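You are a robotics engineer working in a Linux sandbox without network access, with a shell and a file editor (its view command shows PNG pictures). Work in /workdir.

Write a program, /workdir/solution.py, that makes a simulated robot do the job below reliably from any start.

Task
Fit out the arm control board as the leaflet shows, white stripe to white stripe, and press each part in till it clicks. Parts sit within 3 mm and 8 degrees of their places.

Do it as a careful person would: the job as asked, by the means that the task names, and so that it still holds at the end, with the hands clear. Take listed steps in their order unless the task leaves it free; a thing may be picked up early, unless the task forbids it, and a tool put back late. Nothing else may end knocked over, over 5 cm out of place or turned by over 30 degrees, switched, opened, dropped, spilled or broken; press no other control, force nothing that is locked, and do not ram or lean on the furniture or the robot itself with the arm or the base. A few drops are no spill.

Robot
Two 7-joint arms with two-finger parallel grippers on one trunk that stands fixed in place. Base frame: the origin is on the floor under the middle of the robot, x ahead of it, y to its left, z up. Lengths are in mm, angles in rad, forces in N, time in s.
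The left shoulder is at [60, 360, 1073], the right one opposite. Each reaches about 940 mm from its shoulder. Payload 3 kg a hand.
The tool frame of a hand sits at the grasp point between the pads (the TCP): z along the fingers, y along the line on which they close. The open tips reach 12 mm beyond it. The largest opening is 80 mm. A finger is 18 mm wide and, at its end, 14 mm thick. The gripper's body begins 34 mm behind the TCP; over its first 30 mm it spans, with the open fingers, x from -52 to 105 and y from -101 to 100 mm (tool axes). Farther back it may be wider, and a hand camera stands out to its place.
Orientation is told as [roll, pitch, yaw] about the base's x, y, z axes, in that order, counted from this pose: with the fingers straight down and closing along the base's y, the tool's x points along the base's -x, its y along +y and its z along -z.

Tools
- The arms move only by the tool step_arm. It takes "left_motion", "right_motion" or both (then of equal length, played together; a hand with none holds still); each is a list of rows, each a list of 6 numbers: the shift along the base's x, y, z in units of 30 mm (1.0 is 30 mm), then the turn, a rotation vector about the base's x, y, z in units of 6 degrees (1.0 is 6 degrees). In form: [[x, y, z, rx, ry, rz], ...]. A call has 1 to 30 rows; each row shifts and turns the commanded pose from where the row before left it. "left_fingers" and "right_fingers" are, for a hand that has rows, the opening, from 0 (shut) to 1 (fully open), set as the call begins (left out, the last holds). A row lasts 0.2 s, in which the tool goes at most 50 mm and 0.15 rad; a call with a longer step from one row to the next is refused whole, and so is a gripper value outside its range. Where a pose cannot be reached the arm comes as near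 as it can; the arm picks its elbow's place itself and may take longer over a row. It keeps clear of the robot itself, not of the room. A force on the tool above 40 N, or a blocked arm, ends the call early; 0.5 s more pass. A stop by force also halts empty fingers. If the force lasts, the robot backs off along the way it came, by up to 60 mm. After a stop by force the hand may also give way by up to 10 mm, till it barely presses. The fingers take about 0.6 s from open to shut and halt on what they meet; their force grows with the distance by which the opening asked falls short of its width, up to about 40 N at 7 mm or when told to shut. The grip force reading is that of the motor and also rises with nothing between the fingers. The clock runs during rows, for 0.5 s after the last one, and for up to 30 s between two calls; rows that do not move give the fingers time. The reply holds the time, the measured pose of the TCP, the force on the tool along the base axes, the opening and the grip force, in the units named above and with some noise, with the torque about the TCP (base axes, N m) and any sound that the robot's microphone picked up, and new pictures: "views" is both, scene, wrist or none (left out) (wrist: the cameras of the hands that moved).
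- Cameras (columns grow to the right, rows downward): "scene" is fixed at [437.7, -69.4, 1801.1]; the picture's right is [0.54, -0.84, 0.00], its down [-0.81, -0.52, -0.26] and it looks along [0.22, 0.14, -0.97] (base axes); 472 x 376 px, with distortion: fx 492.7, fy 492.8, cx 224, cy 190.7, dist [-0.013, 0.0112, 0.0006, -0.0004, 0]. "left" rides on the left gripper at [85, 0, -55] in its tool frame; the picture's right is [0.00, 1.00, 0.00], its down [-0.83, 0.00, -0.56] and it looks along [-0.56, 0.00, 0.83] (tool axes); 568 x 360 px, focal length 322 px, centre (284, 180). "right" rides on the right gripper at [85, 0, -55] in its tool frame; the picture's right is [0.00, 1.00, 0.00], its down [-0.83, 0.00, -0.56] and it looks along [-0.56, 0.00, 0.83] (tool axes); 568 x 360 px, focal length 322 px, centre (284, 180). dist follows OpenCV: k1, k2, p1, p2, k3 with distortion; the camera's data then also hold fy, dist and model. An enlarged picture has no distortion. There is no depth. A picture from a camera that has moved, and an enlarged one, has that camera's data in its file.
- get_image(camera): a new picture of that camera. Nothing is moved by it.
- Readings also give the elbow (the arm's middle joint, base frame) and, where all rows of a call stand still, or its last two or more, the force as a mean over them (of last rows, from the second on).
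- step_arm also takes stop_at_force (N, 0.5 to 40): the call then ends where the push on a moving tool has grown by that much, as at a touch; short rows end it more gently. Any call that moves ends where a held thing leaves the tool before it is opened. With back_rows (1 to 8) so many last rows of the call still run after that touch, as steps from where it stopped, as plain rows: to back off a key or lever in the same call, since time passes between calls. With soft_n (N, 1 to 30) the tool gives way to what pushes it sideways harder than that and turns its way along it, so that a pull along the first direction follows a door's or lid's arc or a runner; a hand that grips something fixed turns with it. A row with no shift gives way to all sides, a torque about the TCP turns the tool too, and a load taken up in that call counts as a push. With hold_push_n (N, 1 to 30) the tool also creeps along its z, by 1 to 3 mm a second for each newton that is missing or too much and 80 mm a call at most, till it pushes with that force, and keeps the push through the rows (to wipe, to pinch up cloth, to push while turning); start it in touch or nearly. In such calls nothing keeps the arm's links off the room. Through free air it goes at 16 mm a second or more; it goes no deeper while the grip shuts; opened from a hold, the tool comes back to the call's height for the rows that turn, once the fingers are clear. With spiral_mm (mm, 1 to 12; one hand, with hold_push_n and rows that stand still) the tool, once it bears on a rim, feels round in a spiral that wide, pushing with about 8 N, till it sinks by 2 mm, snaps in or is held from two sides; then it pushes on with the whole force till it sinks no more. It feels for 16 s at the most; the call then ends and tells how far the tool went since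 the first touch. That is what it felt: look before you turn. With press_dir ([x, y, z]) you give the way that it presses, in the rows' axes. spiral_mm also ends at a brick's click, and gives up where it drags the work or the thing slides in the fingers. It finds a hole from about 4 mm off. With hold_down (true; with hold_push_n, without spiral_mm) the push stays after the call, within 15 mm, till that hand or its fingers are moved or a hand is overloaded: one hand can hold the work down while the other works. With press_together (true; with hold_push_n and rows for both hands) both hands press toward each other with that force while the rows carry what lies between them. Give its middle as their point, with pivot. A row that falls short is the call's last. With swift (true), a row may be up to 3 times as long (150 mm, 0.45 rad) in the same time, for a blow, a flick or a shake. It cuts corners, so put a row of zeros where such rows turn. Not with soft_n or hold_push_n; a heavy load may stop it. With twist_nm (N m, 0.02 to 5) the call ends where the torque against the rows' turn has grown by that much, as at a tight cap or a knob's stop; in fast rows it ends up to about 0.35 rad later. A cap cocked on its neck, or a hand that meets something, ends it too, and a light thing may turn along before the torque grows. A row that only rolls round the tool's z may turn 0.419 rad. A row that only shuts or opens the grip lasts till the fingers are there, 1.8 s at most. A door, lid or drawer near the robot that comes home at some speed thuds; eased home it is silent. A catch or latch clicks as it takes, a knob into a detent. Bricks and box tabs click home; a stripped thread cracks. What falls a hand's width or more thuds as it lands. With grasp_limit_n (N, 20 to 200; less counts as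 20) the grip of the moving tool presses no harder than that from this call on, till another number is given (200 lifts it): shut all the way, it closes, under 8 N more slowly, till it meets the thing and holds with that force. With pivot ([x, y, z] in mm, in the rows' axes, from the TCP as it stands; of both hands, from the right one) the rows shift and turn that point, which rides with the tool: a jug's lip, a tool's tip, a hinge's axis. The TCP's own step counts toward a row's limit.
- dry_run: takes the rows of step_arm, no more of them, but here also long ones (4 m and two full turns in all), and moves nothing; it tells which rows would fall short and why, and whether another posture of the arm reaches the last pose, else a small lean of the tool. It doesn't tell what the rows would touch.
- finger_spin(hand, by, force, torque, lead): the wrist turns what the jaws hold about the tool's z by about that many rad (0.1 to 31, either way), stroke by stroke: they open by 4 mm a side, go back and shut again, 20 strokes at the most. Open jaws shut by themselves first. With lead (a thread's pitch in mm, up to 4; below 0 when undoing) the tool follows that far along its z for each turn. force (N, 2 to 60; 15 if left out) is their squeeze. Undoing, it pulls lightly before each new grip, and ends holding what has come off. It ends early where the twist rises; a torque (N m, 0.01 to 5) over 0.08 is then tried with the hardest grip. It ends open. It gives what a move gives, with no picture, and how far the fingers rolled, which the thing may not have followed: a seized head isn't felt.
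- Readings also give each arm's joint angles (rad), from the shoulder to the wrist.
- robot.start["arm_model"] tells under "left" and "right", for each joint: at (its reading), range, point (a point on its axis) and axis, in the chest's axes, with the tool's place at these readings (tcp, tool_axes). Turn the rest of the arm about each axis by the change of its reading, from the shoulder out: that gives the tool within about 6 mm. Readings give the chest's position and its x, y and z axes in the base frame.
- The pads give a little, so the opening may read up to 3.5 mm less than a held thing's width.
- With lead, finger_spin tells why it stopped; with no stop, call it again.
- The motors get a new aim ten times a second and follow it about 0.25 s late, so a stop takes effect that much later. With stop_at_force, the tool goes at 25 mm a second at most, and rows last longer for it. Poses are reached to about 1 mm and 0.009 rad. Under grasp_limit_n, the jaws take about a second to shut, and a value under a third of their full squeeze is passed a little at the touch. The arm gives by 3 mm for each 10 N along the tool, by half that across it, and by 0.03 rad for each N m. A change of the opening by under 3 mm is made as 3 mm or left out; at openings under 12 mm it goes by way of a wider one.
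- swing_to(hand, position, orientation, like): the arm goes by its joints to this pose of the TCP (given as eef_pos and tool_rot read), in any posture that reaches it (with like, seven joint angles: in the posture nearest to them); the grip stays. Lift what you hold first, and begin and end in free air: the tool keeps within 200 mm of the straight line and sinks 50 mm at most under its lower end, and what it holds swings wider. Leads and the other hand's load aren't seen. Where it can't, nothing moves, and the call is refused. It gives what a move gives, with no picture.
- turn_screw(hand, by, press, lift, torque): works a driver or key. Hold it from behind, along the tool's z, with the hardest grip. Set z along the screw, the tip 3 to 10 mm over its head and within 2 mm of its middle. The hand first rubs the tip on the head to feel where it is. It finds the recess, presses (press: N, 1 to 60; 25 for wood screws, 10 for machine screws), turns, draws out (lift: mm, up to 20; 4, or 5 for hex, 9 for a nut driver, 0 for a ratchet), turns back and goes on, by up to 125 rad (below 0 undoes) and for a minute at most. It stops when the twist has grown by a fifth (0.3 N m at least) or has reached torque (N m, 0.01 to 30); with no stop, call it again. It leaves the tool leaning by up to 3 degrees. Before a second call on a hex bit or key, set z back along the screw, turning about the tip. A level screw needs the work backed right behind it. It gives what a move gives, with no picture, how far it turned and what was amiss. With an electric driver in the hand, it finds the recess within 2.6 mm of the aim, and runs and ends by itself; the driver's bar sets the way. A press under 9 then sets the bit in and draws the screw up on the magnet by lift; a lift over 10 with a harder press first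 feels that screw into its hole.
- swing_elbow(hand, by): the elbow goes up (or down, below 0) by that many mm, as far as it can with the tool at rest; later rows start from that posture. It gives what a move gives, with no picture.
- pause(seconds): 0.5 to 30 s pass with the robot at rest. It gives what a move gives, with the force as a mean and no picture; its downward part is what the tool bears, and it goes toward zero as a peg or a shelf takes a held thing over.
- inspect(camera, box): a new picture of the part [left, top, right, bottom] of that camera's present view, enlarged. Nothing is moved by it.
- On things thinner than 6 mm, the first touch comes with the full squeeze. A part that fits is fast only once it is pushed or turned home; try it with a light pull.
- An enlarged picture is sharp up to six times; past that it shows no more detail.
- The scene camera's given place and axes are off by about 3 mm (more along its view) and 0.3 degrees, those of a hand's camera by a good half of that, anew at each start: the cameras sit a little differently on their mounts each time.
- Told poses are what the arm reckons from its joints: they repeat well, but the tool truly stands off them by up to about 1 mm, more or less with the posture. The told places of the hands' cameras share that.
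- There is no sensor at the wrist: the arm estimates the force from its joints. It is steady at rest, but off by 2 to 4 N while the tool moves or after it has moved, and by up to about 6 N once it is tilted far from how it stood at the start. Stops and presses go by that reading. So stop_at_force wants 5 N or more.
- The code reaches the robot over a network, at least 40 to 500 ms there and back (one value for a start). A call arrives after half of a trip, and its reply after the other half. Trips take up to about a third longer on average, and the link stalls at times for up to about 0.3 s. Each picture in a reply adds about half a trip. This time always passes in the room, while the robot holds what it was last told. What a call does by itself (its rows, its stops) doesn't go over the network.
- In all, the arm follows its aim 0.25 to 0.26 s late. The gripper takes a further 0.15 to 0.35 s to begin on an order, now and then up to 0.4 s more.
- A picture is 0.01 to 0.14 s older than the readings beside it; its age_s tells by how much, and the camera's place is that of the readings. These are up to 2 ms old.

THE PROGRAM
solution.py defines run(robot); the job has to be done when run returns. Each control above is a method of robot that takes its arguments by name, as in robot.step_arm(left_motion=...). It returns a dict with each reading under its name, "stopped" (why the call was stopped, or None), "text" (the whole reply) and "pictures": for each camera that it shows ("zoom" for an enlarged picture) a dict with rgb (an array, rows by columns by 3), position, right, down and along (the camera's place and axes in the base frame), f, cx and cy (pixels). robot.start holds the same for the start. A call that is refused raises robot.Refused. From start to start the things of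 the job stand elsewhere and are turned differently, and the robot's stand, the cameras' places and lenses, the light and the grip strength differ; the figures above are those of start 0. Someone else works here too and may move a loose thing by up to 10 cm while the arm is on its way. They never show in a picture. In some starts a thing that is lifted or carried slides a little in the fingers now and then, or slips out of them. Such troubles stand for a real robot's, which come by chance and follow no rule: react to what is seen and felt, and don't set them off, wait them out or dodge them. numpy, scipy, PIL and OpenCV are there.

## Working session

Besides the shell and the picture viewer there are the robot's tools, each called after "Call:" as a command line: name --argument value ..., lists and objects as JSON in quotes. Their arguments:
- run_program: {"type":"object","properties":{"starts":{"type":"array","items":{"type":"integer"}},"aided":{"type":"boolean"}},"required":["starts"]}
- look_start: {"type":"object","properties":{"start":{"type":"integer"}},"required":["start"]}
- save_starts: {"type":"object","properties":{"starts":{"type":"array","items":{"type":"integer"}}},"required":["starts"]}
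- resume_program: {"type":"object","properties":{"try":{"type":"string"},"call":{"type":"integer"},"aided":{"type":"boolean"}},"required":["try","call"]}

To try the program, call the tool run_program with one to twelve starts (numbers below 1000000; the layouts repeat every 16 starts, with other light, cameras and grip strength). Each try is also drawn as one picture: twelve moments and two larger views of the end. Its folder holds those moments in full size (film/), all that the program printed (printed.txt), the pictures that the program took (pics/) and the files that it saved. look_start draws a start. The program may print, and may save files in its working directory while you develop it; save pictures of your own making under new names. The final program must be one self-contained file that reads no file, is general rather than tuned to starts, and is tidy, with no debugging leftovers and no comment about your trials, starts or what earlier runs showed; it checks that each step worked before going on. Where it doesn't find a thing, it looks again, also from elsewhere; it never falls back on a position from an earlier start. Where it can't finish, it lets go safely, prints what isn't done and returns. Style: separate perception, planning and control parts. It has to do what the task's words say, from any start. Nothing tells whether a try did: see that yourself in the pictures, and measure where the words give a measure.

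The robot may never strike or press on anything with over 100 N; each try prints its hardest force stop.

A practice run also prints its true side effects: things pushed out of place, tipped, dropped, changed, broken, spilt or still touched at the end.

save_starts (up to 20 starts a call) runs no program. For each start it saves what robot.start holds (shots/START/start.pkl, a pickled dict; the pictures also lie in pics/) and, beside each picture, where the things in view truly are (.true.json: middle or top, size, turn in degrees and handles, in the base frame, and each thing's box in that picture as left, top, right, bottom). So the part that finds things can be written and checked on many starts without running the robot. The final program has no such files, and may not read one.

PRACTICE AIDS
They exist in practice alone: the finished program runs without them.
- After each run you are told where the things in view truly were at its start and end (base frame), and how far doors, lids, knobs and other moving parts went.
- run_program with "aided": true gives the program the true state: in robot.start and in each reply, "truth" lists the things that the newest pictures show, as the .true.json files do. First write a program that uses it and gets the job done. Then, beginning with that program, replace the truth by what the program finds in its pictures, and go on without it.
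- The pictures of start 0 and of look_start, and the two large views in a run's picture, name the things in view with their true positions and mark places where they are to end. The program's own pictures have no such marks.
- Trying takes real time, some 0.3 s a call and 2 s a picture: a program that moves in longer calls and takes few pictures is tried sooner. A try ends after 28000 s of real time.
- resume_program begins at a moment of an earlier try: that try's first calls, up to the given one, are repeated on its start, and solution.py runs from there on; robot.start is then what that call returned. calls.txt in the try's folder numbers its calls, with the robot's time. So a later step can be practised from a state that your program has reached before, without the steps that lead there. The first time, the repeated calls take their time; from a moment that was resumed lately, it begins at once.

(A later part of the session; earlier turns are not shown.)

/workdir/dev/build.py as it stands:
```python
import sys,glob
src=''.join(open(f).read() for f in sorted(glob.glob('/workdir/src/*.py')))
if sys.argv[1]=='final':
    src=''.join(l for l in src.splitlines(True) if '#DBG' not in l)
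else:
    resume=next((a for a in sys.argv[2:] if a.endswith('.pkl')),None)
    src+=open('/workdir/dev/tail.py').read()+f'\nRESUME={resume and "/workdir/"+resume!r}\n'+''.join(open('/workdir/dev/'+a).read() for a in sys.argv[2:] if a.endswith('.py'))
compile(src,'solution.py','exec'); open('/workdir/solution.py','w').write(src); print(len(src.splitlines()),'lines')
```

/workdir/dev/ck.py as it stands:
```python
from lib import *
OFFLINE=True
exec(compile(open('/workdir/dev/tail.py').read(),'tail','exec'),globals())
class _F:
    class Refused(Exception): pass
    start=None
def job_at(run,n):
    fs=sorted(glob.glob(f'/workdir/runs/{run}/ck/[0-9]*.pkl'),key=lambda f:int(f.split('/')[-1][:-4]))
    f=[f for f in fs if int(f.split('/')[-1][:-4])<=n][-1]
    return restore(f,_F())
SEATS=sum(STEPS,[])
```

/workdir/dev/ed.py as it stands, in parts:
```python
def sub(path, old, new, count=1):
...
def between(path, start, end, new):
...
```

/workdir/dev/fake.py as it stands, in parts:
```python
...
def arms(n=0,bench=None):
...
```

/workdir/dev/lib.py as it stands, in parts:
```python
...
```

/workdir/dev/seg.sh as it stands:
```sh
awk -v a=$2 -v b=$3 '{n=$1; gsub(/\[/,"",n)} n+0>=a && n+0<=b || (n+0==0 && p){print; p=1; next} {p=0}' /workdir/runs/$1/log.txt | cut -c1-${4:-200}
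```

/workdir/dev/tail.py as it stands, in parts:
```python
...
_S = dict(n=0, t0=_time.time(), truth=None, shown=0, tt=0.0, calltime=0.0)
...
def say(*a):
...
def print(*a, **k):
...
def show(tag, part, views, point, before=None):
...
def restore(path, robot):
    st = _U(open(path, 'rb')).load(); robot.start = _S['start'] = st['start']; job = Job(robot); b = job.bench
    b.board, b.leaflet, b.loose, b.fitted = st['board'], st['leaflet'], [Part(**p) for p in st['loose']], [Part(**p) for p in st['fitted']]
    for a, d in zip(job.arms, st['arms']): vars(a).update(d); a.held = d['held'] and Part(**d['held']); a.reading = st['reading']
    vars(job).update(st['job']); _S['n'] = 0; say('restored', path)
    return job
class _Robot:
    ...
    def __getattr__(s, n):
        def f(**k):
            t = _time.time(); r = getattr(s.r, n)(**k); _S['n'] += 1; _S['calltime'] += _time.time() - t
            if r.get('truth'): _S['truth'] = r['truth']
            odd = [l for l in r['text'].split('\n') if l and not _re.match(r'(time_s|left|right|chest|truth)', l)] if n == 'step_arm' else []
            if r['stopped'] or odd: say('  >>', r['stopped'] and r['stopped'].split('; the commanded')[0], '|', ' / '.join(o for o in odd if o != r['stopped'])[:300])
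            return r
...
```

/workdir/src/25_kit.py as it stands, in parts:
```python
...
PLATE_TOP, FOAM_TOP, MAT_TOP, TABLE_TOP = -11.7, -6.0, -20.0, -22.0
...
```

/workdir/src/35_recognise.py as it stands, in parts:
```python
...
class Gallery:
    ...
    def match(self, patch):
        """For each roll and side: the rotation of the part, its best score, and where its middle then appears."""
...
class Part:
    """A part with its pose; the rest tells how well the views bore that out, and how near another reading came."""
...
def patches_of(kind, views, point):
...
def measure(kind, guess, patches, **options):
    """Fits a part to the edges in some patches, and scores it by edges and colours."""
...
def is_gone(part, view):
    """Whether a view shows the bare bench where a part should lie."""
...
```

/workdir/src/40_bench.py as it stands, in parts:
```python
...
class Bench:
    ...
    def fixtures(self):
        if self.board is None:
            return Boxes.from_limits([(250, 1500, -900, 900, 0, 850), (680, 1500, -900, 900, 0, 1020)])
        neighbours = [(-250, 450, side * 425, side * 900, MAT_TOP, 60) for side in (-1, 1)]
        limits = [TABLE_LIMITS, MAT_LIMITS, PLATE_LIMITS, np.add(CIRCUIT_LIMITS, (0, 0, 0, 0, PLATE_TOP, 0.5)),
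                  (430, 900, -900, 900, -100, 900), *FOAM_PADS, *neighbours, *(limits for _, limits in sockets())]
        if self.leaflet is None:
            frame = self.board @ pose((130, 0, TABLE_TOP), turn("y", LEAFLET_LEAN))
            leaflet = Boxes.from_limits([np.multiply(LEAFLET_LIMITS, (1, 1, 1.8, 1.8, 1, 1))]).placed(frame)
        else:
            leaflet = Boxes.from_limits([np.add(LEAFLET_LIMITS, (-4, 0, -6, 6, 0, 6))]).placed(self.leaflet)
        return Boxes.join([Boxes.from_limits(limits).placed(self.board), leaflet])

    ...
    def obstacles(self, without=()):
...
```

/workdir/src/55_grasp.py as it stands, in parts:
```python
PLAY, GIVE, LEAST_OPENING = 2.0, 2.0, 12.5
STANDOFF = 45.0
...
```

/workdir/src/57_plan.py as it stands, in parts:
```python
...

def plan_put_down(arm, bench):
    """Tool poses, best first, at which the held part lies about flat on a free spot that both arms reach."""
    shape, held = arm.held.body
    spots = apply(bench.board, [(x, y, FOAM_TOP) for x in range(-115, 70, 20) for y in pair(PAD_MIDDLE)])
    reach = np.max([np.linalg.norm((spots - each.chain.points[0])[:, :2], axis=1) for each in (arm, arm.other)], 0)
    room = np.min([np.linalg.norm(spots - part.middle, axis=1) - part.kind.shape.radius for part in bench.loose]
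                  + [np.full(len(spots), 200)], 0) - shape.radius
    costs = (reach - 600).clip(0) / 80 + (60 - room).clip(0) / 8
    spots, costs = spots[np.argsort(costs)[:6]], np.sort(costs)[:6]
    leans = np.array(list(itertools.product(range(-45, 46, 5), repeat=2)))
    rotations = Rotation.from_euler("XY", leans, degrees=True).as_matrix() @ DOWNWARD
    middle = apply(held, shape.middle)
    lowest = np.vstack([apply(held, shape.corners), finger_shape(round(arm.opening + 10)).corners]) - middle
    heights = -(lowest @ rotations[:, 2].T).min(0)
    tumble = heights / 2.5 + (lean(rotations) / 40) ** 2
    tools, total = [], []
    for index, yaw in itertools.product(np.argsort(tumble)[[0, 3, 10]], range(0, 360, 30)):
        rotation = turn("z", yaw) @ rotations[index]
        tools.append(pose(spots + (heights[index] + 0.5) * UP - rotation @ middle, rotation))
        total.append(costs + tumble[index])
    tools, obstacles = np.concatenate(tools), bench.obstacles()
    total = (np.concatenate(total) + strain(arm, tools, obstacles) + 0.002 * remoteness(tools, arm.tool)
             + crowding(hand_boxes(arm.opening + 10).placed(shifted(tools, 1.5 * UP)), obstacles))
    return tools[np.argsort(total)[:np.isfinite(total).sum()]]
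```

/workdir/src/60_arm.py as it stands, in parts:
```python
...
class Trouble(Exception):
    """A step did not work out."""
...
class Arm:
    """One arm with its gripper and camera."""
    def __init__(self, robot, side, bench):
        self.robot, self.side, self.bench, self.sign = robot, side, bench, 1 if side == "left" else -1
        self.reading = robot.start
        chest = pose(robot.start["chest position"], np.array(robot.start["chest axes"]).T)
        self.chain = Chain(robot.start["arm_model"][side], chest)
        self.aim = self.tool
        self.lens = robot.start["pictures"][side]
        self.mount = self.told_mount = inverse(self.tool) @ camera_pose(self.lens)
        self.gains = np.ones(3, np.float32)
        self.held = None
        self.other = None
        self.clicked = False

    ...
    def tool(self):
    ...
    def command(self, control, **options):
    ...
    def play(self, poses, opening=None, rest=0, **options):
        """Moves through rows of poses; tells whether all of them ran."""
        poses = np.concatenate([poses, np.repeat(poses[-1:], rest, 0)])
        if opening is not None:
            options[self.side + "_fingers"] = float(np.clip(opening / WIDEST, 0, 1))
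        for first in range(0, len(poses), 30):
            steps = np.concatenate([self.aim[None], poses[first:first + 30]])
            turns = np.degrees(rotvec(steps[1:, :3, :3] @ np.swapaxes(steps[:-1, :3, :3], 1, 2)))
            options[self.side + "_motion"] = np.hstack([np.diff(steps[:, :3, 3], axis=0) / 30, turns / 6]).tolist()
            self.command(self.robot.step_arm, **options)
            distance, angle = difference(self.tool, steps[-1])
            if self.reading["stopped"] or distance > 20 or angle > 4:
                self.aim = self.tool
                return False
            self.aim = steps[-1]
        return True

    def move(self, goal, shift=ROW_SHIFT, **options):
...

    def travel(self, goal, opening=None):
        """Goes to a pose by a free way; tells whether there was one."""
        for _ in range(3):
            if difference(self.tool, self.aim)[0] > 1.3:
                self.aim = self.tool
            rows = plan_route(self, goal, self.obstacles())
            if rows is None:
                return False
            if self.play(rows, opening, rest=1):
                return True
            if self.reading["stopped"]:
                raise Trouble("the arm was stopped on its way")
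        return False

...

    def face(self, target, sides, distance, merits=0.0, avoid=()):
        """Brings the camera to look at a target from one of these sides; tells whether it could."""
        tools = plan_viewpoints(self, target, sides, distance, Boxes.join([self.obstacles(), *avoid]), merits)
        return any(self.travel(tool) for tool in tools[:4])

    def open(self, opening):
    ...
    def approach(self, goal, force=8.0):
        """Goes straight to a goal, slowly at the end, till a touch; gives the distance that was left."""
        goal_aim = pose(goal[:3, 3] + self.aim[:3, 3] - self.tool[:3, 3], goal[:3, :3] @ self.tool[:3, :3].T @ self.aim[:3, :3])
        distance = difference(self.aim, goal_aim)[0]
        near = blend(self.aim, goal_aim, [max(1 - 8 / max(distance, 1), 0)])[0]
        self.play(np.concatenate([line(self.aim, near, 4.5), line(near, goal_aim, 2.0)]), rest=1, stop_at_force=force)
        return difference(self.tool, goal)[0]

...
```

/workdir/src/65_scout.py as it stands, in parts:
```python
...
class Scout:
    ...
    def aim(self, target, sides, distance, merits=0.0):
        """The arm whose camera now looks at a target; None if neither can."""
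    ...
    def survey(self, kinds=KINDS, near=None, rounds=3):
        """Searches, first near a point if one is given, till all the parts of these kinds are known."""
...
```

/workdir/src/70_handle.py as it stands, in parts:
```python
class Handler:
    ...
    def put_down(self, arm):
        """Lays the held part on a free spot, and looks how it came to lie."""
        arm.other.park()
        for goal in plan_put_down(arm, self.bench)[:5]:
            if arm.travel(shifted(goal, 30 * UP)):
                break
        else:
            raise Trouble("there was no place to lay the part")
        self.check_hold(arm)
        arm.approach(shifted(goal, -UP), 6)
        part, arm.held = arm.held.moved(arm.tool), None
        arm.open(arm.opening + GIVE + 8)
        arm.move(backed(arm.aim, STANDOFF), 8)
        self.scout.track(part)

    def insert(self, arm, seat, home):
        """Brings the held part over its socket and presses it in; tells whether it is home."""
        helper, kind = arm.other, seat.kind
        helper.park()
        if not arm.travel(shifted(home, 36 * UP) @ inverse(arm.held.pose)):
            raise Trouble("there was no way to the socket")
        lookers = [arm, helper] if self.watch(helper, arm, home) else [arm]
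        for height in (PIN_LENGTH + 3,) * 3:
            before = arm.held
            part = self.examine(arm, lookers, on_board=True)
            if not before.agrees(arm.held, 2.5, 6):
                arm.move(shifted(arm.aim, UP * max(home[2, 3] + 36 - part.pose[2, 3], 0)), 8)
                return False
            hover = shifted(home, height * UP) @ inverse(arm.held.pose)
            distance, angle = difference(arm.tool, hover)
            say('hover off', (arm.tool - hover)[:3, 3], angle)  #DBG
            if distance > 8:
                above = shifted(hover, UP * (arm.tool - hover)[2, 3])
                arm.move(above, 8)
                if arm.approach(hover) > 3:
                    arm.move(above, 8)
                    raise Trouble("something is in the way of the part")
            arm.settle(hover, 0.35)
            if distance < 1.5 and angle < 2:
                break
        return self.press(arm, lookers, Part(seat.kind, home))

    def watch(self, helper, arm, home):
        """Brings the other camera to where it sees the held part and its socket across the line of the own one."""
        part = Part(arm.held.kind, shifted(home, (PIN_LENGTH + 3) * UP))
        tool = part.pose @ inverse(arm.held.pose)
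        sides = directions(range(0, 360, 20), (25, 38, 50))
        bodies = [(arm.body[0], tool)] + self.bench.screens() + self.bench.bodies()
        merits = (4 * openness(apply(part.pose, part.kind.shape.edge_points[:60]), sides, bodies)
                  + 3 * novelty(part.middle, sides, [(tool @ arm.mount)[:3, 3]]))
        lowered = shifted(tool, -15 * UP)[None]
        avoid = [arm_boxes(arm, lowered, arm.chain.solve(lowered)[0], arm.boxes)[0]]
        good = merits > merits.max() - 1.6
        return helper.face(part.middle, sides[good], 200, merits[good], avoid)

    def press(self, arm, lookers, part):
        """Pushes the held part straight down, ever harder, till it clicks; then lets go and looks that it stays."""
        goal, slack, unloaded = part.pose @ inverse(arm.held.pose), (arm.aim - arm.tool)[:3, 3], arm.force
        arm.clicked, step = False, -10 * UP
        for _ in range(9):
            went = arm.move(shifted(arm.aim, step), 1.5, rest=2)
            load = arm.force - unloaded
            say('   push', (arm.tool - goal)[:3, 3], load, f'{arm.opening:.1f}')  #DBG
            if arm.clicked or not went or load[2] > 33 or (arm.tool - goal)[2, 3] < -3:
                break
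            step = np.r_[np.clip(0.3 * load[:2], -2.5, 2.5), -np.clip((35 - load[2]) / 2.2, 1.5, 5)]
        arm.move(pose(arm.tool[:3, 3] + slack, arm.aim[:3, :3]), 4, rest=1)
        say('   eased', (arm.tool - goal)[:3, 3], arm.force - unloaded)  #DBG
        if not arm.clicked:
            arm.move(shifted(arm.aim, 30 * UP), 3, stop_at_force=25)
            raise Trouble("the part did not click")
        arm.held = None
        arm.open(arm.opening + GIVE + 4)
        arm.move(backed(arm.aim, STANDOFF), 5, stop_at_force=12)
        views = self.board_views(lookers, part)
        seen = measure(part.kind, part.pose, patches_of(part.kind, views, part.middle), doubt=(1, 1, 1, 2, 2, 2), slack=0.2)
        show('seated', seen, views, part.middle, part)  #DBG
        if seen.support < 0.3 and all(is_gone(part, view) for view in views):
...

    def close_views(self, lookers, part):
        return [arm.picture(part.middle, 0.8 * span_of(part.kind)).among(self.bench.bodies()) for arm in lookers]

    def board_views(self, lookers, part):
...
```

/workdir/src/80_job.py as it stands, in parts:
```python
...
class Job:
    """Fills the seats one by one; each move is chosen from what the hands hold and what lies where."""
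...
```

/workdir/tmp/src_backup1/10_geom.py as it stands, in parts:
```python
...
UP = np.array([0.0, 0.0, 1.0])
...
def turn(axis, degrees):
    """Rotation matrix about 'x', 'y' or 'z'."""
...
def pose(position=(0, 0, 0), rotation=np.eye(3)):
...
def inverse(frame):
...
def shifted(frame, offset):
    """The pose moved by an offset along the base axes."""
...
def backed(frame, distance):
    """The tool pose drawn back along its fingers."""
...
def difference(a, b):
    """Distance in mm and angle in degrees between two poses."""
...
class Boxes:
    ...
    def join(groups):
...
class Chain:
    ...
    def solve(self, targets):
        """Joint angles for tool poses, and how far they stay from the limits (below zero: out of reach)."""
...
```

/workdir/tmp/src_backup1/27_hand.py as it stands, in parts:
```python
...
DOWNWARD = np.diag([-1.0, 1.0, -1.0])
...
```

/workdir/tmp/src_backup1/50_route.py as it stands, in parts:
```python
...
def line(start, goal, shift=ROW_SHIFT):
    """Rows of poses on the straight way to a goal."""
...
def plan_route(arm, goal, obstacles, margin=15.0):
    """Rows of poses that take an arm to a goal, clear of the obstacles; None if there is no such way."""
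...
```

```bash
cd /workdir; export OPENBLAS_NUM_THREADS=1; for s in 22 30 17 21; do python dev/brief.py 018_start$s | cut -c1-330 | uniq -c | head -30; done
```

```text
      1 == 018_start22
      1  103:pickL(motor ,2.8) pass1.1 insR 10 15 17 seated
      1  151:pickL(motor ,2.2) pass1.0 insR 6 10 11 seated
      1  198:pickL(motor ,2.2) pass1.3 insR 11 11 seated
      1  247:pickL(motor ,2.3) pass1.1 insR 8 9 seated
      1  295:pickL(purple,3.2) pass1.4 insR 4 11 19 24 seated
      1  347:pickL(purple,3.1) pass1.3 insR 3 12 21 seated
      1  398:pickR(red st,4.8) pass2.8 insL 5 15 23 seated
      1  444:pickL(purple,3.9) pass1.3 insR 5 5 5 5 5 !! purple stepper driver at (14, -42) on the board: the part did not click
      1  insR 4 4 4 4 4 !! purple stepper driver at (14, -42) on the board: the part did not click
      1  insR 3 12 22 seated
      1  538:pickR(proces,1.5) insR 11 18 25 33 !! processor module at (-40, 78) on the board: the part did not click
      1  insR 9 18 25 31 35 !! processor module at (-40, 78) on the board: the part did not click
      1  insR 12 20 18 seated
      1  625:pickL(networ,3.4) insL 11 14 seated
      1  655:pickL(relay,2.0) pass0.9 insR 9 13 20 seated
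      1  707:pickR(relay,3.5) <718 exam sup0.56 like0.86 d1.2 8deg> pass1.5 <723 exam sup0.74 like0.86 d1.7 11deg> insL 9 11 seated
      1  756:pickL(10 A f,1.1,aside) down [768 stopped in row 11 (left hand): the force on the tool changed by as much as was asked | ] 774:pickR(10 A f,2.8) pass1.5 insL 11 16 21 seated
      1  818:pickL(15 A f,2.8) pass1.1 insR 10 10 seated
      1  864:pickL(fan,0.8) insL 5 16 25 seated
      1  898:pickR(arming,1.9,aside) 906:pickR(arming,1.9,aside) down [915 stopped in row 12 (right hand): the force on the tool passed its limit at 40 N (the readings are from after the stop)] [916 None | stops so far: 1, the hardest at 40 N] [917 None | stops so far: 1, the hardest at 40 N] [918 None | stops so far: 1, the hardest at 
      1  [964 None | stops so far: 1, the hardest at 40 N] [965 None | stops so far: 1, the hardest at 40 N] [966 None | stops so far: 1, the hardest at 40 N] [967 None | stops so far: 1, the hardest at 40 N] [968 None | stops so far: 1, the hardest at 40 N] [969 None | stops so far: 1, the hardest at 40 N] [970 None | stops so far: 1, 
      1 == 018_start30
      1  110:pickL(motor ,2.2) pass1.3 insR 8 9 seated
      1  154:pickL(motor ,2.5) pass1.1 insR 9 9 seated
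      1  200:pickL(motor ,1.8,aside) down 218:pickL(motor ,2.2) pass1.0 insR 11 10 seated
      1  267:pickR(motor ,1.7,aside) down 286:pickL(motor ,2.3) pass1.2 insR 11 12 seated
      1  336:pickR(purple,3.5) !! purple stepper driver at (14, 78) on the board: there was no way to the part
      1  340:pickR(purple,3.9) !! purple stepper driver at (14, 78) on the board: there was no way to the part
      1  343:pickR(purple,4.0) pass2.4 insL 5 14 21 seated
      1  386:pickR(purple,3.5) pass1.3 <400 exam sup0.68 like0.76 d2.6 0deg> insL 4 13 18 seated
      1  424:pickL(red st,2.2,aside) down 441:pickL(red st,3.2) pass1.4 insR 6 14 18 18 18 !! red stepper driver at (14, -2) on the board: the part did not click
      1  insR 5 14 22 seated
      1  504:pickL(purple,4.2) pass1.2 insR 3 15 24 seated
      1  550:pickR(proces,1.5) insR 10 20 19 seated
      1  587:pickL(networ,3.2) insL 12 12 seated
      1  619:pickL(relay,2.3) pass1.1 insR 10 10 seated
      1  665:pickL(relay,2.0) <669 conf sup0.74 like0.99 d1.2 7deg> pass1.1 insR 10 12 seated
      1  714:pickR(fan,0.1,aside) down 732:pickR(10 A f,3.7) pass1.8 <749 exam sup0.77 like0.88 d2.7 1deg> insL 10 17 11 seated
      1  777:pickR(15 A f,3.4) pass1.4 insL 10 13 16 seated
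      1  826:pickL(fan,1.4) pass0.8 insR 4 13 23 33 seated
      1  870:pickR(arming,3.5) pass2.2 insL 11 13 16 seated
      1  !! [921 1707s] END calltime 1326.92 cpu 268.89 MB 420
      1 == 018_start17
      1  103:pickR(motor ,3.5) pass2.3 insL 8 11 16 seated
      1  140:pickL(motor ,3.1) pass1.8 insR 8 13 16 seated
      1  184:pickL(motor ,2.7) pass1.4 insR 9 14 17 seated
      1  231:pickL(motor ,2.9) pass1.1 insR 9 12 14 seated
      1  289:pickL(purple,3.2) pass1.4 insR 3 11 18 23 seated
      1  329:pickL(purple,3.1) pass1.4 insR 4 12 19 25 seated
      1  375:pickL(red st,3.3) <379 conf sup0.39 like0.51 d1.4 9deg> <386 exam sup0.42 like0.51 d0.3 7deg> pass1.5 <391 exam sup0.62 like0.66 d2.0 7deg> insR 13 10 seated
      1  419:pickL(purple,3.9) pass3.2 insR 6 14 22 seated
      1  467:pickL(proces,1.5) <471 conf sup0.05 like0.17 d0.4 3deg> 480:pickL(proces,1.5) insL <496 exam sup0.69 like0.82 d2.8 1deg> insL 10 20 27 25 seated
      1  524:pickL(networ,6.7) pass3.3 insR 9 14 19 seated
      1  570:pickR(relay,1.8) pass0.9 insL 9 14 17 seated
      1  621:pickL(relay,3.5) pass1.2 insR 10 12 seated
      1  670:pickR(10 A f,2.7) pass1.3 insL 10 13 16 seated
      1  718:pickL(15 A f,2.8,aside) <727 exam sup0.54 like0.95 d1.3 18deg> down [729 stopped in row 9 (left hand): the force on the tool changed by as much as was asked | ] 735:pickR(15 A f,3.0) pass1.3 <752 exam sup0.63 like0.70 d2.9 2deg> insL 11 16 19 seated
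      1  792:pickL(fan,0.5) <796 conf sup0.78 like0.94 d2.6 0deg> insL 5 11 21 25 seated
      1  826:pickR(arming,2.8) <838 exam sup0.51 like0.51 d1.4 12deg> pass1.5 <843 exam sup0.68 like0.74 d2.0 11deg> insL 10 12 16 seated
      1  !! [876 1459s] END calltime 1134.34 cpu 221.27 MB 386
      1 == 018_start21
      1  116:pickR(motor ,4.4) pass1.1 insL 10 14 18 seated
      1  162:pickL(motor ,4.9) <175 exam sup0.54 like0.70 d3.6 176deg> pass3.5 <180 exam sup0.67 like0.70 d4.1 177deg> pass2.7 insR 9 15 17 seated
      1  218:pickL(motor ,5.3) pass3.5 insR <250 exam sup0.54 like0.70 d0.6 11deg> insR <255 exam sup0.67 like0.77 d0.8 10deg> insR 10 15 15 seated
      1  273:pickR(motor ,6.2) pass3.6 insL 8 13 17 seated
      1  319:pickR(purple,3.4) <322 conf sup0.02 like0.02 d0.2 0deg> 331:pickR(purple,4.2) pass1.3 insL 5 12 22 seated
      1  369:pickL(purple,4.7) pass1.7 insR 3 10 16 22 seated
      1  417:pickR(red st,3.7) pass1.7 insL <446 exam sup0.48 like0.73 d1.1 8deg> insL <451 exam sup0.65 like0.74 d1.4 8deg> insL 4 14 19 seated
      1  474:pickL(purple,2.4,aside) down 493:pickR(purple,3.3) pass1.3 insL 7 14 22 seated
      1  547:pickL(proces,1.5) insL 8 10 seated
      1  581:pickR(networ,3.6) insR 10 13 18 seated
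      1  619:pickR(relay,1.8) pass0.8 insL 11 14 20 seated
      1  668:pickL(relay,3.8) down [679 stopped in row 12 (left hand): the force on the tool changed by as much as was asked | ] 685:pickL(relay,1.8) <694 exam sup0.42 like0.47 d0.3 0deg> pass0.9 insR 13 20 28 20 seated
      1  730:pickL(10 A f,3.3) pass1.5 insR 8 15 18 seated
      1  776:pickL(15 A f,3.8) pass1.4 insR 10 15 19 seated
      1  817:pickL(fan,0.5) insL 4 12 20 24 seated
      1  845:pickL(arming,2.8,aside) down [856 stopped in row 11 (left hand): the force on the tool changed by as much as was asked | ] 862:pickL(arming,2.4) pass1.0 insR 10 15 15 seated
      1  !! [910 1525s] END calltime 1190.29 cpu 233.35 MB 400
```

```bash
cd /workdir; dev/seg.sh 018_start22 538 625 200 | head -70; dev/seg.sh 018_start22 898 925 200 | grep -v "stops so far" | head -30
```

```text
[538 974s] seated 1 purple ste [609.2  -7.6 773.7] sc 1513 sup 0.73 like 0.76 riv 0.00 moved [0.1 0.  0.1] 0deg | true stepper  [ 0.2 -0.6 -0.3] tilt 0/0
[538 981s] PICK right processor module [ 479.3 -261.2  748.9] cost 1.49  area 50.15 lean 0.28
[541 986s] confirm 1 processor  [ 478.8 -261.1  749.3] sc 3306 sup 0.79 like 0.86 riv 0.00 moved [-0.4  0.1  0.4] 0deg | true processo [-0.2 -0.1 -0.7] tilt 1/0
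[546 990s] approach left 0.57 [-0.8  0.4 -0.1] [0.  0.5 1.  1.5 2. ]
[547 991s] closed 11.90 width 13.00 [-1.6  1.2  2. ]
[549 995s] examine 1 processor  [ 477.5 -261.   795.6] sc 1630 sup 0.73 like 0.88 riv 0.00 moved [-0.5  0.2  0.6] 2deg | true processo [-0.5 -0.  -0.4] tilt 2/2
[549 995s] INSERT right processor module at (-40, 78) on the board
[554 1007s] examine 2 processor  [556.1 112.8 807.7] sc 2145 sup 0.71 like 0.84 riv 0.00 moved [0.5 0.4 0.5] 1deg | true processo [ 0.1 -0.2 -0.3] tilt 1/1
[554 1007s] hover off [ 0.9  0.2 28.1] 0.79
[560 1016s] examine 2 processor  [554.7 112.3 779.9] sc 1413 sup 0.69 like 0.86 riv 0.00 moved [-0.6  0.1  0.2] 0deg | true processo [ 0.7 -0.7 -1.1] tilt 0/0
[560 1016s] hover off [-0.4  0.   0.3] 0.46
[565 1022s]    push [0.9 0.4 5. ] [-3.5 -3.6 11. ] 11.9
[566 1024s]    push [0.4 0.4 4.6] [-3.8 -3.5 17.5] 11.9
[567 1025s]    push [0.1 0.4 4.3] [-3.1 -2.7 24.9] 11.9
[568 1027s]    push [0.  0.4 4.2] [-6.1 -5.7 32.9] 11.9
[569 1028s]    eased [0.  0.4 4.1] [-4.9 -6.3 34.4]
processor module at (-40, 78) on the board: the part did not click
[570 1030s] INSERT right processor module at (-40, 78) on the board
[583 1051s] examine 1 processor  [554.9 112.6 806.5] sc 1320 sup 0.71 like 0.86 riv 0.00 moved [ 0.3 -0.  -0.3] 2deg | true processo [-0.1 -0.4 -0.5] tilt 2/2
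[583 1051s] hover off [-0.8  0.1 27. ] 2.11
[590 1059s] examine 1 processor  [555.2 112.1 780.1] sc 771 sup 0.65 like 0.84 riv 0.00 moved [-0.1 -0.1  0.2] 0deg | true processo [-0.8 -0.9 -0.9] tilt 0/0
[590 1059s] hover off [ 0.2 -0.3  0.5] 0.23
[595 1064s]    push [ 0.6 -0.   4.5] [-2.9 -2.4  9.1] 11.9
[596 1066s]    push [ 0.4 -0.   4.3] [-3.  -3.7 18.4] 11.9
[597 1068s]    push [ 0.2 -0.1  4.1] [-4.3 -3.7 25.1] 11.9
[598 1069s]    push [-0.2 -0.   3.9] [-3.1 -2.  30.7] 11.9
[599 1071s]    push [-0.3 -0.   3.8] [-4.9 -3.6 34.8] 11.9
[600 1072s]    eased [-0.5 -0.1  3.6] [-4.4 -2.  35.8]
processor module at (-40, 78) on the board: the part did not click
[601 1074s] INSERT right processor module at (-40, 78) on the board
[606 1087s] examine 2 processor  [555.6 112.1 806.5] sc 2325 sup 0.72 like 0.85 riv 0.00 moved [ 1.3 -0.   0.2] 1deg | true processo [ 0.6 -0.9 -0.5] tilt 1/1
[606 1087s] hover off [ 0.2 -0.5 27. ] 1.45
[613 1095s] examine 2 processor  [554.8 112.7 780. ] sc 1517 sup 0.72 like 0.83 riv 0.00 moved [-0.3  0.2  0.3] 0deg | true processo [-0.2 -0.3 -0. ] tilt 0/0
[613 1095s] hover off [-0.3  0.3  0.4] 0.25
[618 1100s]    push [0.6 0.  4.7] [ 0.3 -2.1 12.1] 11.9
[619 1102s]    push [0.5 0.  4.6] [-5.  -6.1 20.4] 11.9
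[620 1103s]   >> None | heard: snap
[620 1103s]    push [ 0.1  0.3 -0.6] [ 1.5  5.2 17.5] 11.9
[621 1105s]    eased [ 0.1  0.3 -0.5] [ 2.1  5.5 -2. ]
[625 1110s] seated 2 processor  [555.5 112.4 770.3] sc 2541 sup 0.74 like 0.85 riv 0.00 moved [ 0.4 -0.1 -0.3] 0deg | true processo [ 0.5 -0.6 -0.7] tilt 0/0
[625 1112s] PICK left network module [400.9 -10.5 748.9] cost 3.44  area 36.66 lean 0.79
[898 1561s] seated 2 fan [609.   52.3 783.3] sc 7215 sup 0.77 like 0.92 riv 0.00 moved [-0.1 -0.1  0.1] 0deg | true cooling  [ 0.  -0.7  0.3] tilt 0/0
[898 1567s] PICK right arming plug [601.6 -96.1 751.3] cost 1.88 aside area 30.00 lean 0.00
[902 1575s] confirm 1 arming plu [601.7 -96.  751.3] sc 1682 sup 0.70 like 0.93 riv 0.00 moved [0.1 0.1 0.1] 0deg | true arming p [ 0.7 -1.  -0.7] tilt 88/87
[902 1575s] spot 0.48 [604.1 -76.6 759.1]
[906 1579s] inspect none at [604.1 -76.6 759.1]
[906 1583s] PICK right arming plug [601.7 -96.  751.4] cost 1.90 aside area 30.00 lean 0.00
[908 1585s] confirm 1 arming plu [601.7 -96.1 751.4] sc 1674 sup 0.70 like 0.93 riv 0.00 moved [-0. -0. -0.] 0deg | true arming p [ 0.7 -1.1 -0.6] tilt 88/87
[910 1587s] approach left 0.72 [-1.  -0.2  0.3] [0.1 0.6 1.1 1.6 2.1]
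[911 1588s] closed 29.90 width 31.29 [-0.8 -0.2  0.4]
[913 1591s] examine 1 arming plu [601.  -96.2 797.1] sc 1619 sup 0.67 like 0.86 riv 0.00 moved [-0.3  0.   0.1] 1deg | true arming p [-0.  -1.2  0.1] tilt 87/87
[913 1591s] PUT DOWN right
[921 1600s] inspect 2 arming plu [ 482.6 -168.3  761.2] sc 3812 sup 0.74 like 0.91 riv 0.89  | true arming p [ 0.6 -0.3  0.2] tilt 90/90
[921 1603s] PICK left arming plug [ 482.6 -168.3  761.2] cost 2.13  area 36.54 lean 0.08
[925 1611s] confirm 1 arming plu [ 482.7 -168.   761. ] sc 1776 sup 0.73 like 0.89 riv 0.00 moved [ 0.   0.2 -0.2] 0deg | true arming p [ 0.7 -0.  -0. ] tilt 90/90
```

```bash
cd /workdir; cat > dev/pushes.py <<'E'
import sys,re,glob,collections
R=collections.defaultdict(list)
for pat in sys.argv[1:]:
  for d in sorted(glob.glob('/workdir/runs/'+pat+'*')):
    row=None
    for l in open(d+'/log.txt'):
        b=re.sub(r'^\[\d+ \d+s\] *','',l)
        if b.startswith('INSERT'): kind=b.split(None,2)[2].split(' at')[0].split()[-1]+b.split()[2][:3]; row=''
        elif b.startswith('push'): v=[float(x) for x in re.findall(r'-?\d+\.?\d*',b)]; row+=f' {v[2]:.1f}/{v[5]:.0f}'
        elif b.startswith('eased'): R[kind].append(d.split('start')[-1]+':'+row)
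for k,v in R.items():
    print(k,len(v)); print('   '+' |'.join(v))
E
python dev/pushes.py 017 018
```

```text
Traceback (most recent call last):
  File "/workdir/dev/pushes.py", line 6, in <module>
    for l in open(d+'/log.txt'):
             ~~~~^^^^^^^^^^^^^^
FileNotFoundError: [Errno 2] No such file or directory: '/workdir/runs/017_start0/log.txt'
```

```bash
cd /workdir; python dev/pushes.py 018
```

```text
plugmot 31
   17: 4.4/8 2.4/11 -0.4/16 |17: 4.8/8 2.6/13 -0.1/16 |17: 4.9/9 2.6/14 -0.2/17 |17: 3.8/9 2.3/12 -1.4/14 |18: 4.8/9 3.7/16 -0.3/18 |18: 4.5/9 2.3/14 -0.3/17 |18: 3.7/12 2.4/18 -0.2/20 |18: 4.0/9 -0.4/11 |20: 4.6/8 2.3/14 -0.7/16 |20: 4.3/9 3.2/15 -0.4/17 |20: 3.5/10 2.7/14 -1.3/18 |21: 3.8/10 2.3/14 -0.4/18 |21: 4.7/9 2.4/15 -0.2/17 |21: 4.2/10 3.3/15 -0.8/15 |21: 3.9/8 1.9/13 -1.1/17 |22: 4.4/10 2.8/15 -0.2/17 |22: 4.5/6 2.2/10 -0.5/11 |22: 3.4/11 -0.5/11 |22: 4.2/8 -0.3/9 |23: 4.5/10 2.8/15 -0.3/17 |23: 4.2/8 3.6/15 -0.6/19 |23: 4.4/8 2.4/13 -0.5/16 |23: 4.4/10 2.2/15 -0.3/19 |24: 3.8/10 1.8/16 -0.9/19 |24: 3.4/12 -0.6/11 |24: 3.8/10 -0.2/13 |24: 4.3/10 -0.3/12 |30: 3.6/8 -0.4/9 |30: 3.2/9 -0.7/9 |30: 3.9/11 -0.4/10 |30: 3.4/11 -0.6/12
driverpur 21
   17: 0.9/3 0.8/11 0.7/18 -0.2/23 |17: 0.5/4 0.4/12 0.3/19 -0.4/25 |17: 2.3/6 2.1/14 1.2/22 |18: 0.9/5 0.7/14 -0.3/20 |18: 1.1/6 1.0/15 0.1/19 |18: 3.2/0 3.2/0 3.2/0 3.2/0 3.2/0 |18: 1.2/4 1.1/11 1.1/13 1.1/13 1.1/13 |18: 0.6/3 0.4/13 -0.6/21 |21: 0.5/5 0.4/12 -0.6/22 |21: 1.5/3 1.3/10 1.3/16 0.3/22 |21: 1.4/7 1.3/14 0.3/22 |22: 0.6/4 0.5/11 0.2/19 -0.6/24 |22: 0.8/3 0.7/12 0.0/21 |22: 1.3/5 1.3/5 1.3/5 1.3/5 1.3/5 |22: 1.3/4 1.3/4 1.3/4 1.3/4 1.3/4 |22: 1.3/3 1.2/12 0.2/22 |23: 1.2/4 1.1/10 -0.0/16 |23: 1.2/3 1.0/9 0.0/17 |30: 1.1/5 0.9/14 -0.1/21 |30: 1.3/4 1.1/13 -0.1/18 |30: 0.7/3 0.5/15 -0.6/24
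driverred 7
   17: 6.3/13 0.5/10 |18: 0.3/3 0.2/12 -0.9/21 |21: 1.0/4 0.8/14 -0.1/19 |22: 1.1/5 0.9/15 0.0/23 |23: 1.1/5 0.9/13 0.7/19 -0.3/25 |30: 0.8/6 0.7/14 0.6/18 0.5/18 0.5/18 |30: 1.0/5 0.9/14 -0.2/22
modulepro 7
   17: 4.3/10 3.9/20 3.1/27 -1.2/25 |18: 2.8/10 -1.1/12 |21: 3.1/8 -0.9/10 |22: 5.0/11 4.6/18 4.3/25 4.2/33 |22: 4.5/9 4.3/18 4.1/25 3.9/31 3.8/35 |22: 4.7/12 4.6/20 -0.6/18 |30: 4.7/10 3.3/20 -1.1/19
modulenet 5
   17: 4.0/9 2.0/14 -0.7/19 |18: 4.8/10 4.6/20 -0.8/18 |21: 4.3/10 2.5/13 -0.7/18 |22: 3.7/11 -0.3/14 |30: 4.5/12 -0.2/12
relayrel 8
   17: 4.9/9 2.5/14 -0.3/17 |17: 3.4/10 -0.6/12 |21: 4.8/11 2.0/14 -0.4/20 |21: 5.0/13 4.9/20 4.8/28 -1.1/20 |22: 4.5/9 2.2/13 -0.4/20 |22: 3.4/9 -0.5/11 |30: 4.4/10 -0.3/10 |30: 3.2/10 -0.4/12
fuse10 4
   17: 4.4/10 2.6/13 -0.5/16 |21: 4.4/8 2.5/15 -0.4/18 |22: 4.2/11 2.2/16 -0.5/21 |30: 5.4/10 4.6/17 -0.4/11
fuse15 4
   17: 4.3/11 2.3/16 -0.6/19 |21: 4.9/10 2.4/15 -0.6/19 |22: 3.8/10 -0.8/10 |30: 4.6/10 2.7/13 -0.7/16
fanfan 4
   17: 1.1/5 1.0/11 0.9/21 0.0/25 |21: 1.2/4 1.1/12 0.9/20 0.2/24 |22: 1.2/5 1.0/16 0.1/25 |30: 0.9/4 0.8/13 0.6/23 -0.1/33
plugarm 4
   17: 4.6/10 2.8/12 -0.3/16 |21: 4.0/10 2.1/15 -0.6/15 |22: 5.0/12 3.3/19 -0.3/21 |30: 4.7/11 2.4/13 -0.6/16
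```

```bash
cd /workdir; dev/seg.sh 018_start22 444 538 160 | grep -v push | head -40; cat > dev/a1.py <<'E'
from ck import *
import io,contextlib
np.set_printoptions(precision=1,suppress=True,linewidth=200)
for run,a,b in (('018_start22',450,540),('018_start30',450,505)):
  print(run)
  for n in sorted(int(f.split('/')[-1][:-4]) for f in glob.glob(f'/workdir/runs/{run}/ck/[0-9]*.pkl')):
    if not a<=n<=b: continue
    job=job_at(run,n)
    print(n,*[f"{a.side[0]} {a.tool[:3,3].round()} {a.joints} el {np.array(a.reading[a.side+'_elbow']).round()}" for a in job.arms])
    print([l for l in job.arms[0].reading['text'].split('\n') if not re.match(r'(left|right)_',l) and not l.startswith(('chest','truth'))])
E
cd dev; sed -i '1a import re' a1.py; OPENBLAS_NUM_THREADS=1 python a1.py | grep -v restored | cut -c1-400
```

```text
[444 820s] seated 2 red steppe [609.1  32.4 773.6] sc 3343 sup 0.68 like 0.85 riv 0.00 moved [-0.   0.   0.1] 0deg | true stepper  [ 0.1 -0.6 -0.4] tilt 0/0
[444 823s] PICK left purple stepper driver [377.4 303.9 748.9] cost 3.87  area 12.30 lean 22.75
[448 830s] confirm 1 purple ste [377.8 303.8 749.1] sc 2058 sup 0.69 like 0.70 riv 0.00 moved [ 0.3 -0.1  0.3] 0deg | true stepper  [-0.2 -0.2 -0.9] tilt 97/97
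[452 834s] approach left 0.71 [ 1.2 -1.1  0.9] [0.  0.5 1.  1.5 2. ]
[453 834s] closed 22.10 width 23.00 [ 0.5 -0.7  0.3]
[455 838s] examine 1 purple ste [377.9 303.3 796. ] sc 756 sup 0.67 like 0.59 riv 0.00 moved [-0.1 -0.   0.6] 1deg | true stepper  [-0.1 -0.7 -0. ] tilt 98/97
[455 839s] PASS left 1.26 [485.1  10.3 871.8]
[459 848s] examine 2 purple ste [485.    5.6 871.9] sc 2177 sup 0.67 like 0.77 riv 0.00 moved [-0.2 -0.3 -0.2] 1deg | true stepper  [-0.  -1.4 -0.1] tilt 85/85
[459 848s] takes 473 [1.] [72.2] planned 1.00 64.08
[466 856s] take left 0.71 closed 12.20 width 13.00 [-0.8  2.3 -1.2] [-0.8  1.8  0.9]
[468 859s] INSERT right purple stepper driver at (14, -42) on the board
[474 878s] examine 2 purple ste [609.3  -7.3 809.9] sc 2338 sup 0.64 like 0.76 riv 0.00 moved [-0.2  0.1  0.2] 1deg | true stepper  [ 0.3 -0.3 -0.1] tilt 1/1
[474 878s] hover off [ 0.1  0.2 27.3] 0.82
[482 888s] examine 2 purple ste [609.2  -7.6 783.5] sc 1908 sup 0.66 like 0.72 riv 0.00 moved [-0.   0.1  0.1] 0deg | true stepper  [ 0.2 -0.6  0.5] tilt 0/0
[482 888s] hover off [0.2 0.1 0.9] 0.28
[491 899s]    eased [-0.1 -0.   1.4] [1.6 1.6 0.5]
purple stepper driver at (14, -42) on the board: the part did not click
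[492 901s] INSERT right purple stepper driver at (14, -42) on the board
[500 925s] examine 2 purple ste [609.3  -7.9 809.2] sc 2305 sup 0.63 like 0.77 riv 0.00 moved [-0.3  0.2 -0.6] 0deg | true stepper  [ 0.3 -0.9  0.2] tilt 0/0
[500 925s] hover off [ 0.1 -0.4 26.6] 0.63
[508 933s] examine 2 purple ste [609.3  -7.1 782.6] sc 1790 sup 0.64 like 0.74 riv 0.00 moved [ 0.2 -0.1  0.3] 1deg | true stepper  [ 0.3 -0.1 -0.4] tilt 0/0
[508 933s] hover off [0.3 0.6 0. ] 0.32
[518 944s]    eased [ 0.4 -0.4  1.4] [-1.   0.7  0.8]
purple stepper driver at (14, -42) on the board: the part did not click
[519 946s] INSERT right purple stepper driver at (14, -42) on the board
[524 957s] examine 1 purple ste [609.2  -7.8 809.7] sc 1147 sup 0.60 like 0.69 riv 0.00 moved [ 0.2 -0.  -0.2] 1deg | true stepper  [ 0.2 -0.8 -0.3] tilt 0/0
[524 957s] hover off [ 0.  -0.2 27.1] 0.78
[530 965s] examine 1 purple ste [608.7  -7.6 782.7] sc 1084 sup 0.60 like 0.68 riv 0.00 moved [-0.2  0.2  0.2] 1deg | true stepper  [-0.3 -0.6 -0.3] tilt 0/0
[530 965s] hover off [-0.4  0.   0.2] 0.92
[534 970s]   >> None | heard: snap
[535 971s]    eased [0.3 0.  0.2] [ 1.7  1.7 -0.6]
[538 974s] seated 1 purple ste [609.2  -7.6 773.7] sc 1513 sup 0.73 like 0.76 riv 0.00 moved [0.1 0.  0.1] 0deg | true stepper  [ 0.2 -0.6 -0.3] tilt 0/0
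[538 981s] PICK right processor module [ 479.3 -261.2  748.9] cost 1.49  area 50.15 lean 0.28
018_start22
455 l [383. 312. 803.] [-0.4  0.1  0.4  2.8  0.7  0.5 -2.6] el [ 180.  369. 1377.] r [ 349. -499. 1030.] [-0.3 -0.7 -0.1  2.8 -0.1  1.  -0.4] el [ -73. -321. 1369.]
['time_s: 880.8', "left joints allow a turn about the tool's z of: [1.047, -4.712]"]
468 l [499.  48. 905.] [-0.1  0.4  0.5  2.2  0.9  0.9 -1.4] el [ 239.  339. 1345.] r [490.  -8. 874.] [ 0.2  0.6  0.2  2.1  1.5  1.4 -0.5] el [ 305. -307. 1283.]
['time_s: 904.3', "left joints allow a turn about the tool's z of: [3.491, -3.491]"]
492 l [515. -30. 841.] [-1.1 -1.2  2.   2.2 -0.7  0.3 -0.5] el [ -11.   51. 1150.] r [608.  -8. 818.] [ 1.2  0.8 -0.6  1.8  0.6  0.8 -3. ] el [ 216. -131. 1247.]
['time_s: 954.4', "right joints allow a turn about the tool's z of: [1.047, -1.571]"]
519 l [513.   7. 840.] [ 0.6  0.5  0.2  2.3 -2.3  1.1 -0. ] el [ 231.  224. 1316.] r [610.  -9. 818.] [ 1.4  1.  -1.   1.7  1.   1.  -3.1] el [ 178.  -83. 1199.]
['time_s: 1010.6', "right joints allow a turn about the tool's z of: [4.538, -1.571]"]
538 l [ 350.  500. 1030.] [ 0.4 -1.  -0.8  2.8 -0.7  1.2  0.1] el [-125.  501. 1303.] r [610.  -7. 834.] [ 1.4  1.  -1.   1.7  1.   1.  -3.1] el [ 176.  -85. 1207.]
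['time_s: 1045.5', "right joints allow a turn about the tool's z of: [5.236, -1.571]"]
018_start30
450 l [480.  94. 816.] [-0.4  0.6  1.   2.3 -0.9  0.8 -0.4] el [ 291.  390. 1302.] r [ 349. -500. 1030.] [-0.1 -0.7 -0.3  2.8 -0.2  1.  -0.3] el [ -90. -364. 1363.]
['time_s: 952.0', "left joints allow a turn about the tool's z of: [3.316, -3.84]"]
462 l [498. -10. 914.] [-0.6  0.9  1.3  2.2 -0.5  0.7 -0.5] el [ 317.  452. 1252.] r [487. -54. 882.] [ 0.5  0.4 -0.2  2.3  1.5  1.3 -0.7] el [ 240. -280. 1333.]
['time_s: 975.4', "left joints allow a turn about the tool's z of: [3.491, -3.316]"]
484 l [ 513. -102.  844.] [-1.4 -0.9  2.3  2.  -1.8  0.5  0.1] el [  74.   77. 1235.] r [ 612. -117.  815.] [ 1.   0.7 -0.6  2.   0.6  0.7 -3.1] el [ 233. -172. 1277.]
['time_s: 1023.1', "right joints allow a turn about the tool's z of: [0.349, -1.571]"]
504 l [ 350.  501. 1029.] [-2.3  1.5  2.1  2.7 -1.   1.7  0.4] el [-100.  635. 1146.] r [ 615. -116.  837.] [ 1.   0.6 -0.7  2.   0.6  0.7 -3.1] el [ 224. -176. 1287.]
['time_s: 1057.1', "right joints allow a turn about the tool's z of: [5.411, -1.571]"]
```

```bash
cd /workdir/dev; cat ed.py; cat > e1.py <<'E'
from ed import *
A='60_arm.py'
sub(A,'''        self.aim = self.tool
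        self.lens =''','''        self.aim = self.tool
        self.rest = pose((520, 700 * self.sign, 1010), DOWNWARD)
        self.lens =''')
sub(A,'''            if self.reading["stopped"] or distance > 20 or angle > 4:''','''            if self.reading["stopped"] or distance > 15 + np.linalg.norm(self.force) or angle > 4:
                say('short', self.side, distance, angle, self.joints, self.tool[:3, 3])  #DBG''')
between(A,'    def travel(self, goal, opening=None):','    def face(','''    def drive(self, goal):
        """Goes to a pose by a free way; tells whether it got there."""
        for _ in range(2):
            if difference(self.tool, self.aim)[0] > 1.3:
                self.aim = self.tool
            rows = plan_route(self, goal, self.obstacles())
            if rows is None:
                say('no route', self.side, self.tool[:3, 3], goal[:3, 3], self.joints)  #DBG
                return False
            if self.play(rows, rest=1):
                return True
            if self.reading["stopped"]:
                raise Trouble("the arm was stopped on its way")
        return False

    def travel(self, goal):
        """Goes to a pose, by way of the rest pose if the arm's posture bars the direct ways."""
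        if self.drive(goal):
            return True
        if difference(self.tool, self.rest)[0] < 10 or self.chain.solve(goal[None])[1][0] < 0:
            return False
        self.park()
        return self.drive(goal)

    def park(self):
        """Takes the hand up and out to its own side, with the arm in its usual posture."""
        if difference(self.tool, self.rest)[0] > 10 and not self.drive(self.rest):
            self.move(backed(self.aim, 30), 10, stop_at_force=12)
            x, _, z = self.aim[:3, 3]
            self.move(shifted(self.aim, UP * max(1060 - z, 0)), 10, stop_at_force=12)
            self.move(shifted(self.aim, (min(560 - x, 0), 0, 0)), 10, stop_at_force=12)
        usual = self.chain.solve(self.rest[None])[0][0]
        if np.abs(self.joints - usual).max() > 0.6:
            say('swing', self.side, self.joints, self.tool[:3, 3])  #DBG
            self.command(self.robot.swing_to, hand=self.side, position=self.rest[:3, 3].tolist(),
                         orientation=[0, 0, 0], like=usual.tolist())
            self.aim = self.tool
            say('swung', self.joints, self.tool[:3, 3])  #DBG

''')
sub(A,'line(near, goal_aim, 2.0)','line(near, goal_aim, 1.5)')
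H='70_handle.py'
sub(H,'arm.approach(shifted(goal, -UP), 6)','arm.approach(goal, 6)')
between(H,'        return self.press(arm, lookers, Part(seat.kind, home))','    def watch(','''        helper.park()
        self.press(arm, Part(seat.kind, home))
        return True

''')
between(H,'    def press(self','    def close_views','''    def press(self, arm, part):
        """Pushes the held part straight down, ever harder, till it clicks; then lets go and looks that it stays."""
        goal, slack, unloaded = part.pose @ inverse(arm.held.pose), (arm.aim - arm.tool)[:3, 3], arm.force
        arm.clicked, step, height = False, -10 * UP, np.inf
        for _ in range(9):
            went = arm.move(shifted(arm.aim, step), 1.5, rest=2)
            if went and not arm.clicked and (arm.tool - goal)[2, 3] > max(height - 0.6, 3):
                say('   wiggle', (arm.tool - goal)[:3, 3], arm.force - unloaded)  #DBG
                went = arm.play(wiggle(arm.aim, part.middle), rest=2)
            load, height = arm.force - unloaded, (arm.tool - goal)[2, 3]
            say('   push', (arm.tool - goal)[:3, 3], load, f'{arm.opening:.1f}')  #DBG
            if arm.clicked or not went or load[2] > 33 or height < -3:
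                break
            step = np.r_[np.clip(0.3 * load[:2], -2.5, 2.5), -np.clip((35 - load[2]) / 2.2, 1.5, 5)]
        arm.move(pose(arm.tool[:3, 3] + slack, arm.aim[:3, :3]), 4, rest=1)
        say('   eased', (arm.tool - goal)[:3, 3], arm.force - unloaded)  #DBG
        if not arm.clicked:
            arm.move(shifted(arm.aim, 30 * UP), 3, stop_at_force=25)
            raise Trouble("the part did not click")
        arm.held = None
        arm.open(arm.opening + GIVE + 4)
        arm.move(backed(arm.aim, STANDOFF), 5, stop_at_force=12)
        views = self.board_views([arm], part)
        seen = measure(part.kind, part.pose, patches_of(part.kind, views, part.middle), doubt=(1, 1, 1, 2, 2, 2), slack=0.2)
        show('seated', seen, views, part.middle, part)  #DBG
        if seen.support < 0.3 and is_gone(part, views[0]):
            self.scout.survey([part.kind], part.middle)
            raise Trouble("the part did not stay in its socket")
        self.bench.fitted.append(part)

''')
P='57_plan.py'
sub(P,'''def plan_put_down(''','''def wiggle(tool, centre):
    """Rows of poses that work a part round a small circle and twist it to and fro, to find the mouth of its socket."""
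    angles = np.linspace(0, 3 * np.pi, 13)[1:]
    shifts = 2.5 * np.column_stack([np.cos(angles), np.sin(angles), 0 * angles])
    twists = turn("z", 2 * np.sin(angles * 4 / 3))
    return np.concatenate([pose(centre + shifts - twists @ centre, twists) @ tool, tool[None]])


def plan_put_down(''')
B='40_bench.py'
sub(B,'''        neighbours = [(-250, 450, side * 425, side * 900, MAT_TOP, 60) for side in (-1, 1)]
''','''        neighbours = [(x, 450, side * 425, side * 900, MAT_TOP, top) for side in (-1, 1) for x, top in ((-250, 60), (150, 260))]
''')
E
python e1.py; cat > x2.py <<'E'
_adv = Job.advance
_cmd = Arm.command
def _command(self, control, **o):
    t0 = self.reading['time_s']; _cmd(self, control, **o)
    if 'like' in o: say('swing text', self.reading['time_s'] - t0, [l for l in self.reading['text'].split('\n') if not _re.match(r'(left|right)_|chest|truth', l)])
Arm.command = _command
_fill = Job.fill
def _f(self, seat):
    ok = _fill(self, seat)
    if _S['n'] > 40: raise SystemExit
    return ok
Job.fill = _f
E
sed -i "s/    for a, d in zip(job.arms, st\['arms'\]): vars(a).update(d);/    for a, d in zip(job.arms, st['arms']): d.pop('rest', 0); vars(a).update(d);/" tail.py
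sed -i "s/if r\['stopped'\] or odd:/odd = [o for o in odd if not o.startswith('stops so far')]\n            if r['stopped'] or odd:/" tail.py
cd ..; python dev/build.py dev x2.py runs/018_start20/ck/317.pkl
```

```text
def sub(path, old, new, count=1):
    path='/workdir/src/'+path if '/' not in path else path
    s=open(path).read(); assert old in s, (path, old); open(path,'w').write(s.replace(old,new,count))
def between(path, start, end, new):
    path='/workdir/src/'+path
    s=open(path).read(); a=s.index(start); b=s.index(end,a) if end else len(s); open(path,'w').write(s[:a]+new+s[b:])
2476 lines
```

```bash
cd /workdir/dev; python - <<'E'
from ed import *
sub('40_bench.py','''        neighbours = [(x, 450, side * 425, side * 900, MAT_TOP, top) for side in (-1, 1) for x, top in ((-250, 60), (150, 260))]
''','''        neighbours = [(x, 450, side * y, side * 900, MAT_TOP, top)
                      for side in (-1, 1) for x, y, top in ((-250, 425, 60), (220, 460, 260))]
''')
E
cd ..; python dev/build.py dev x2.py runs/018_start20/ck/317.pkl
```

```text
2477 lines
```

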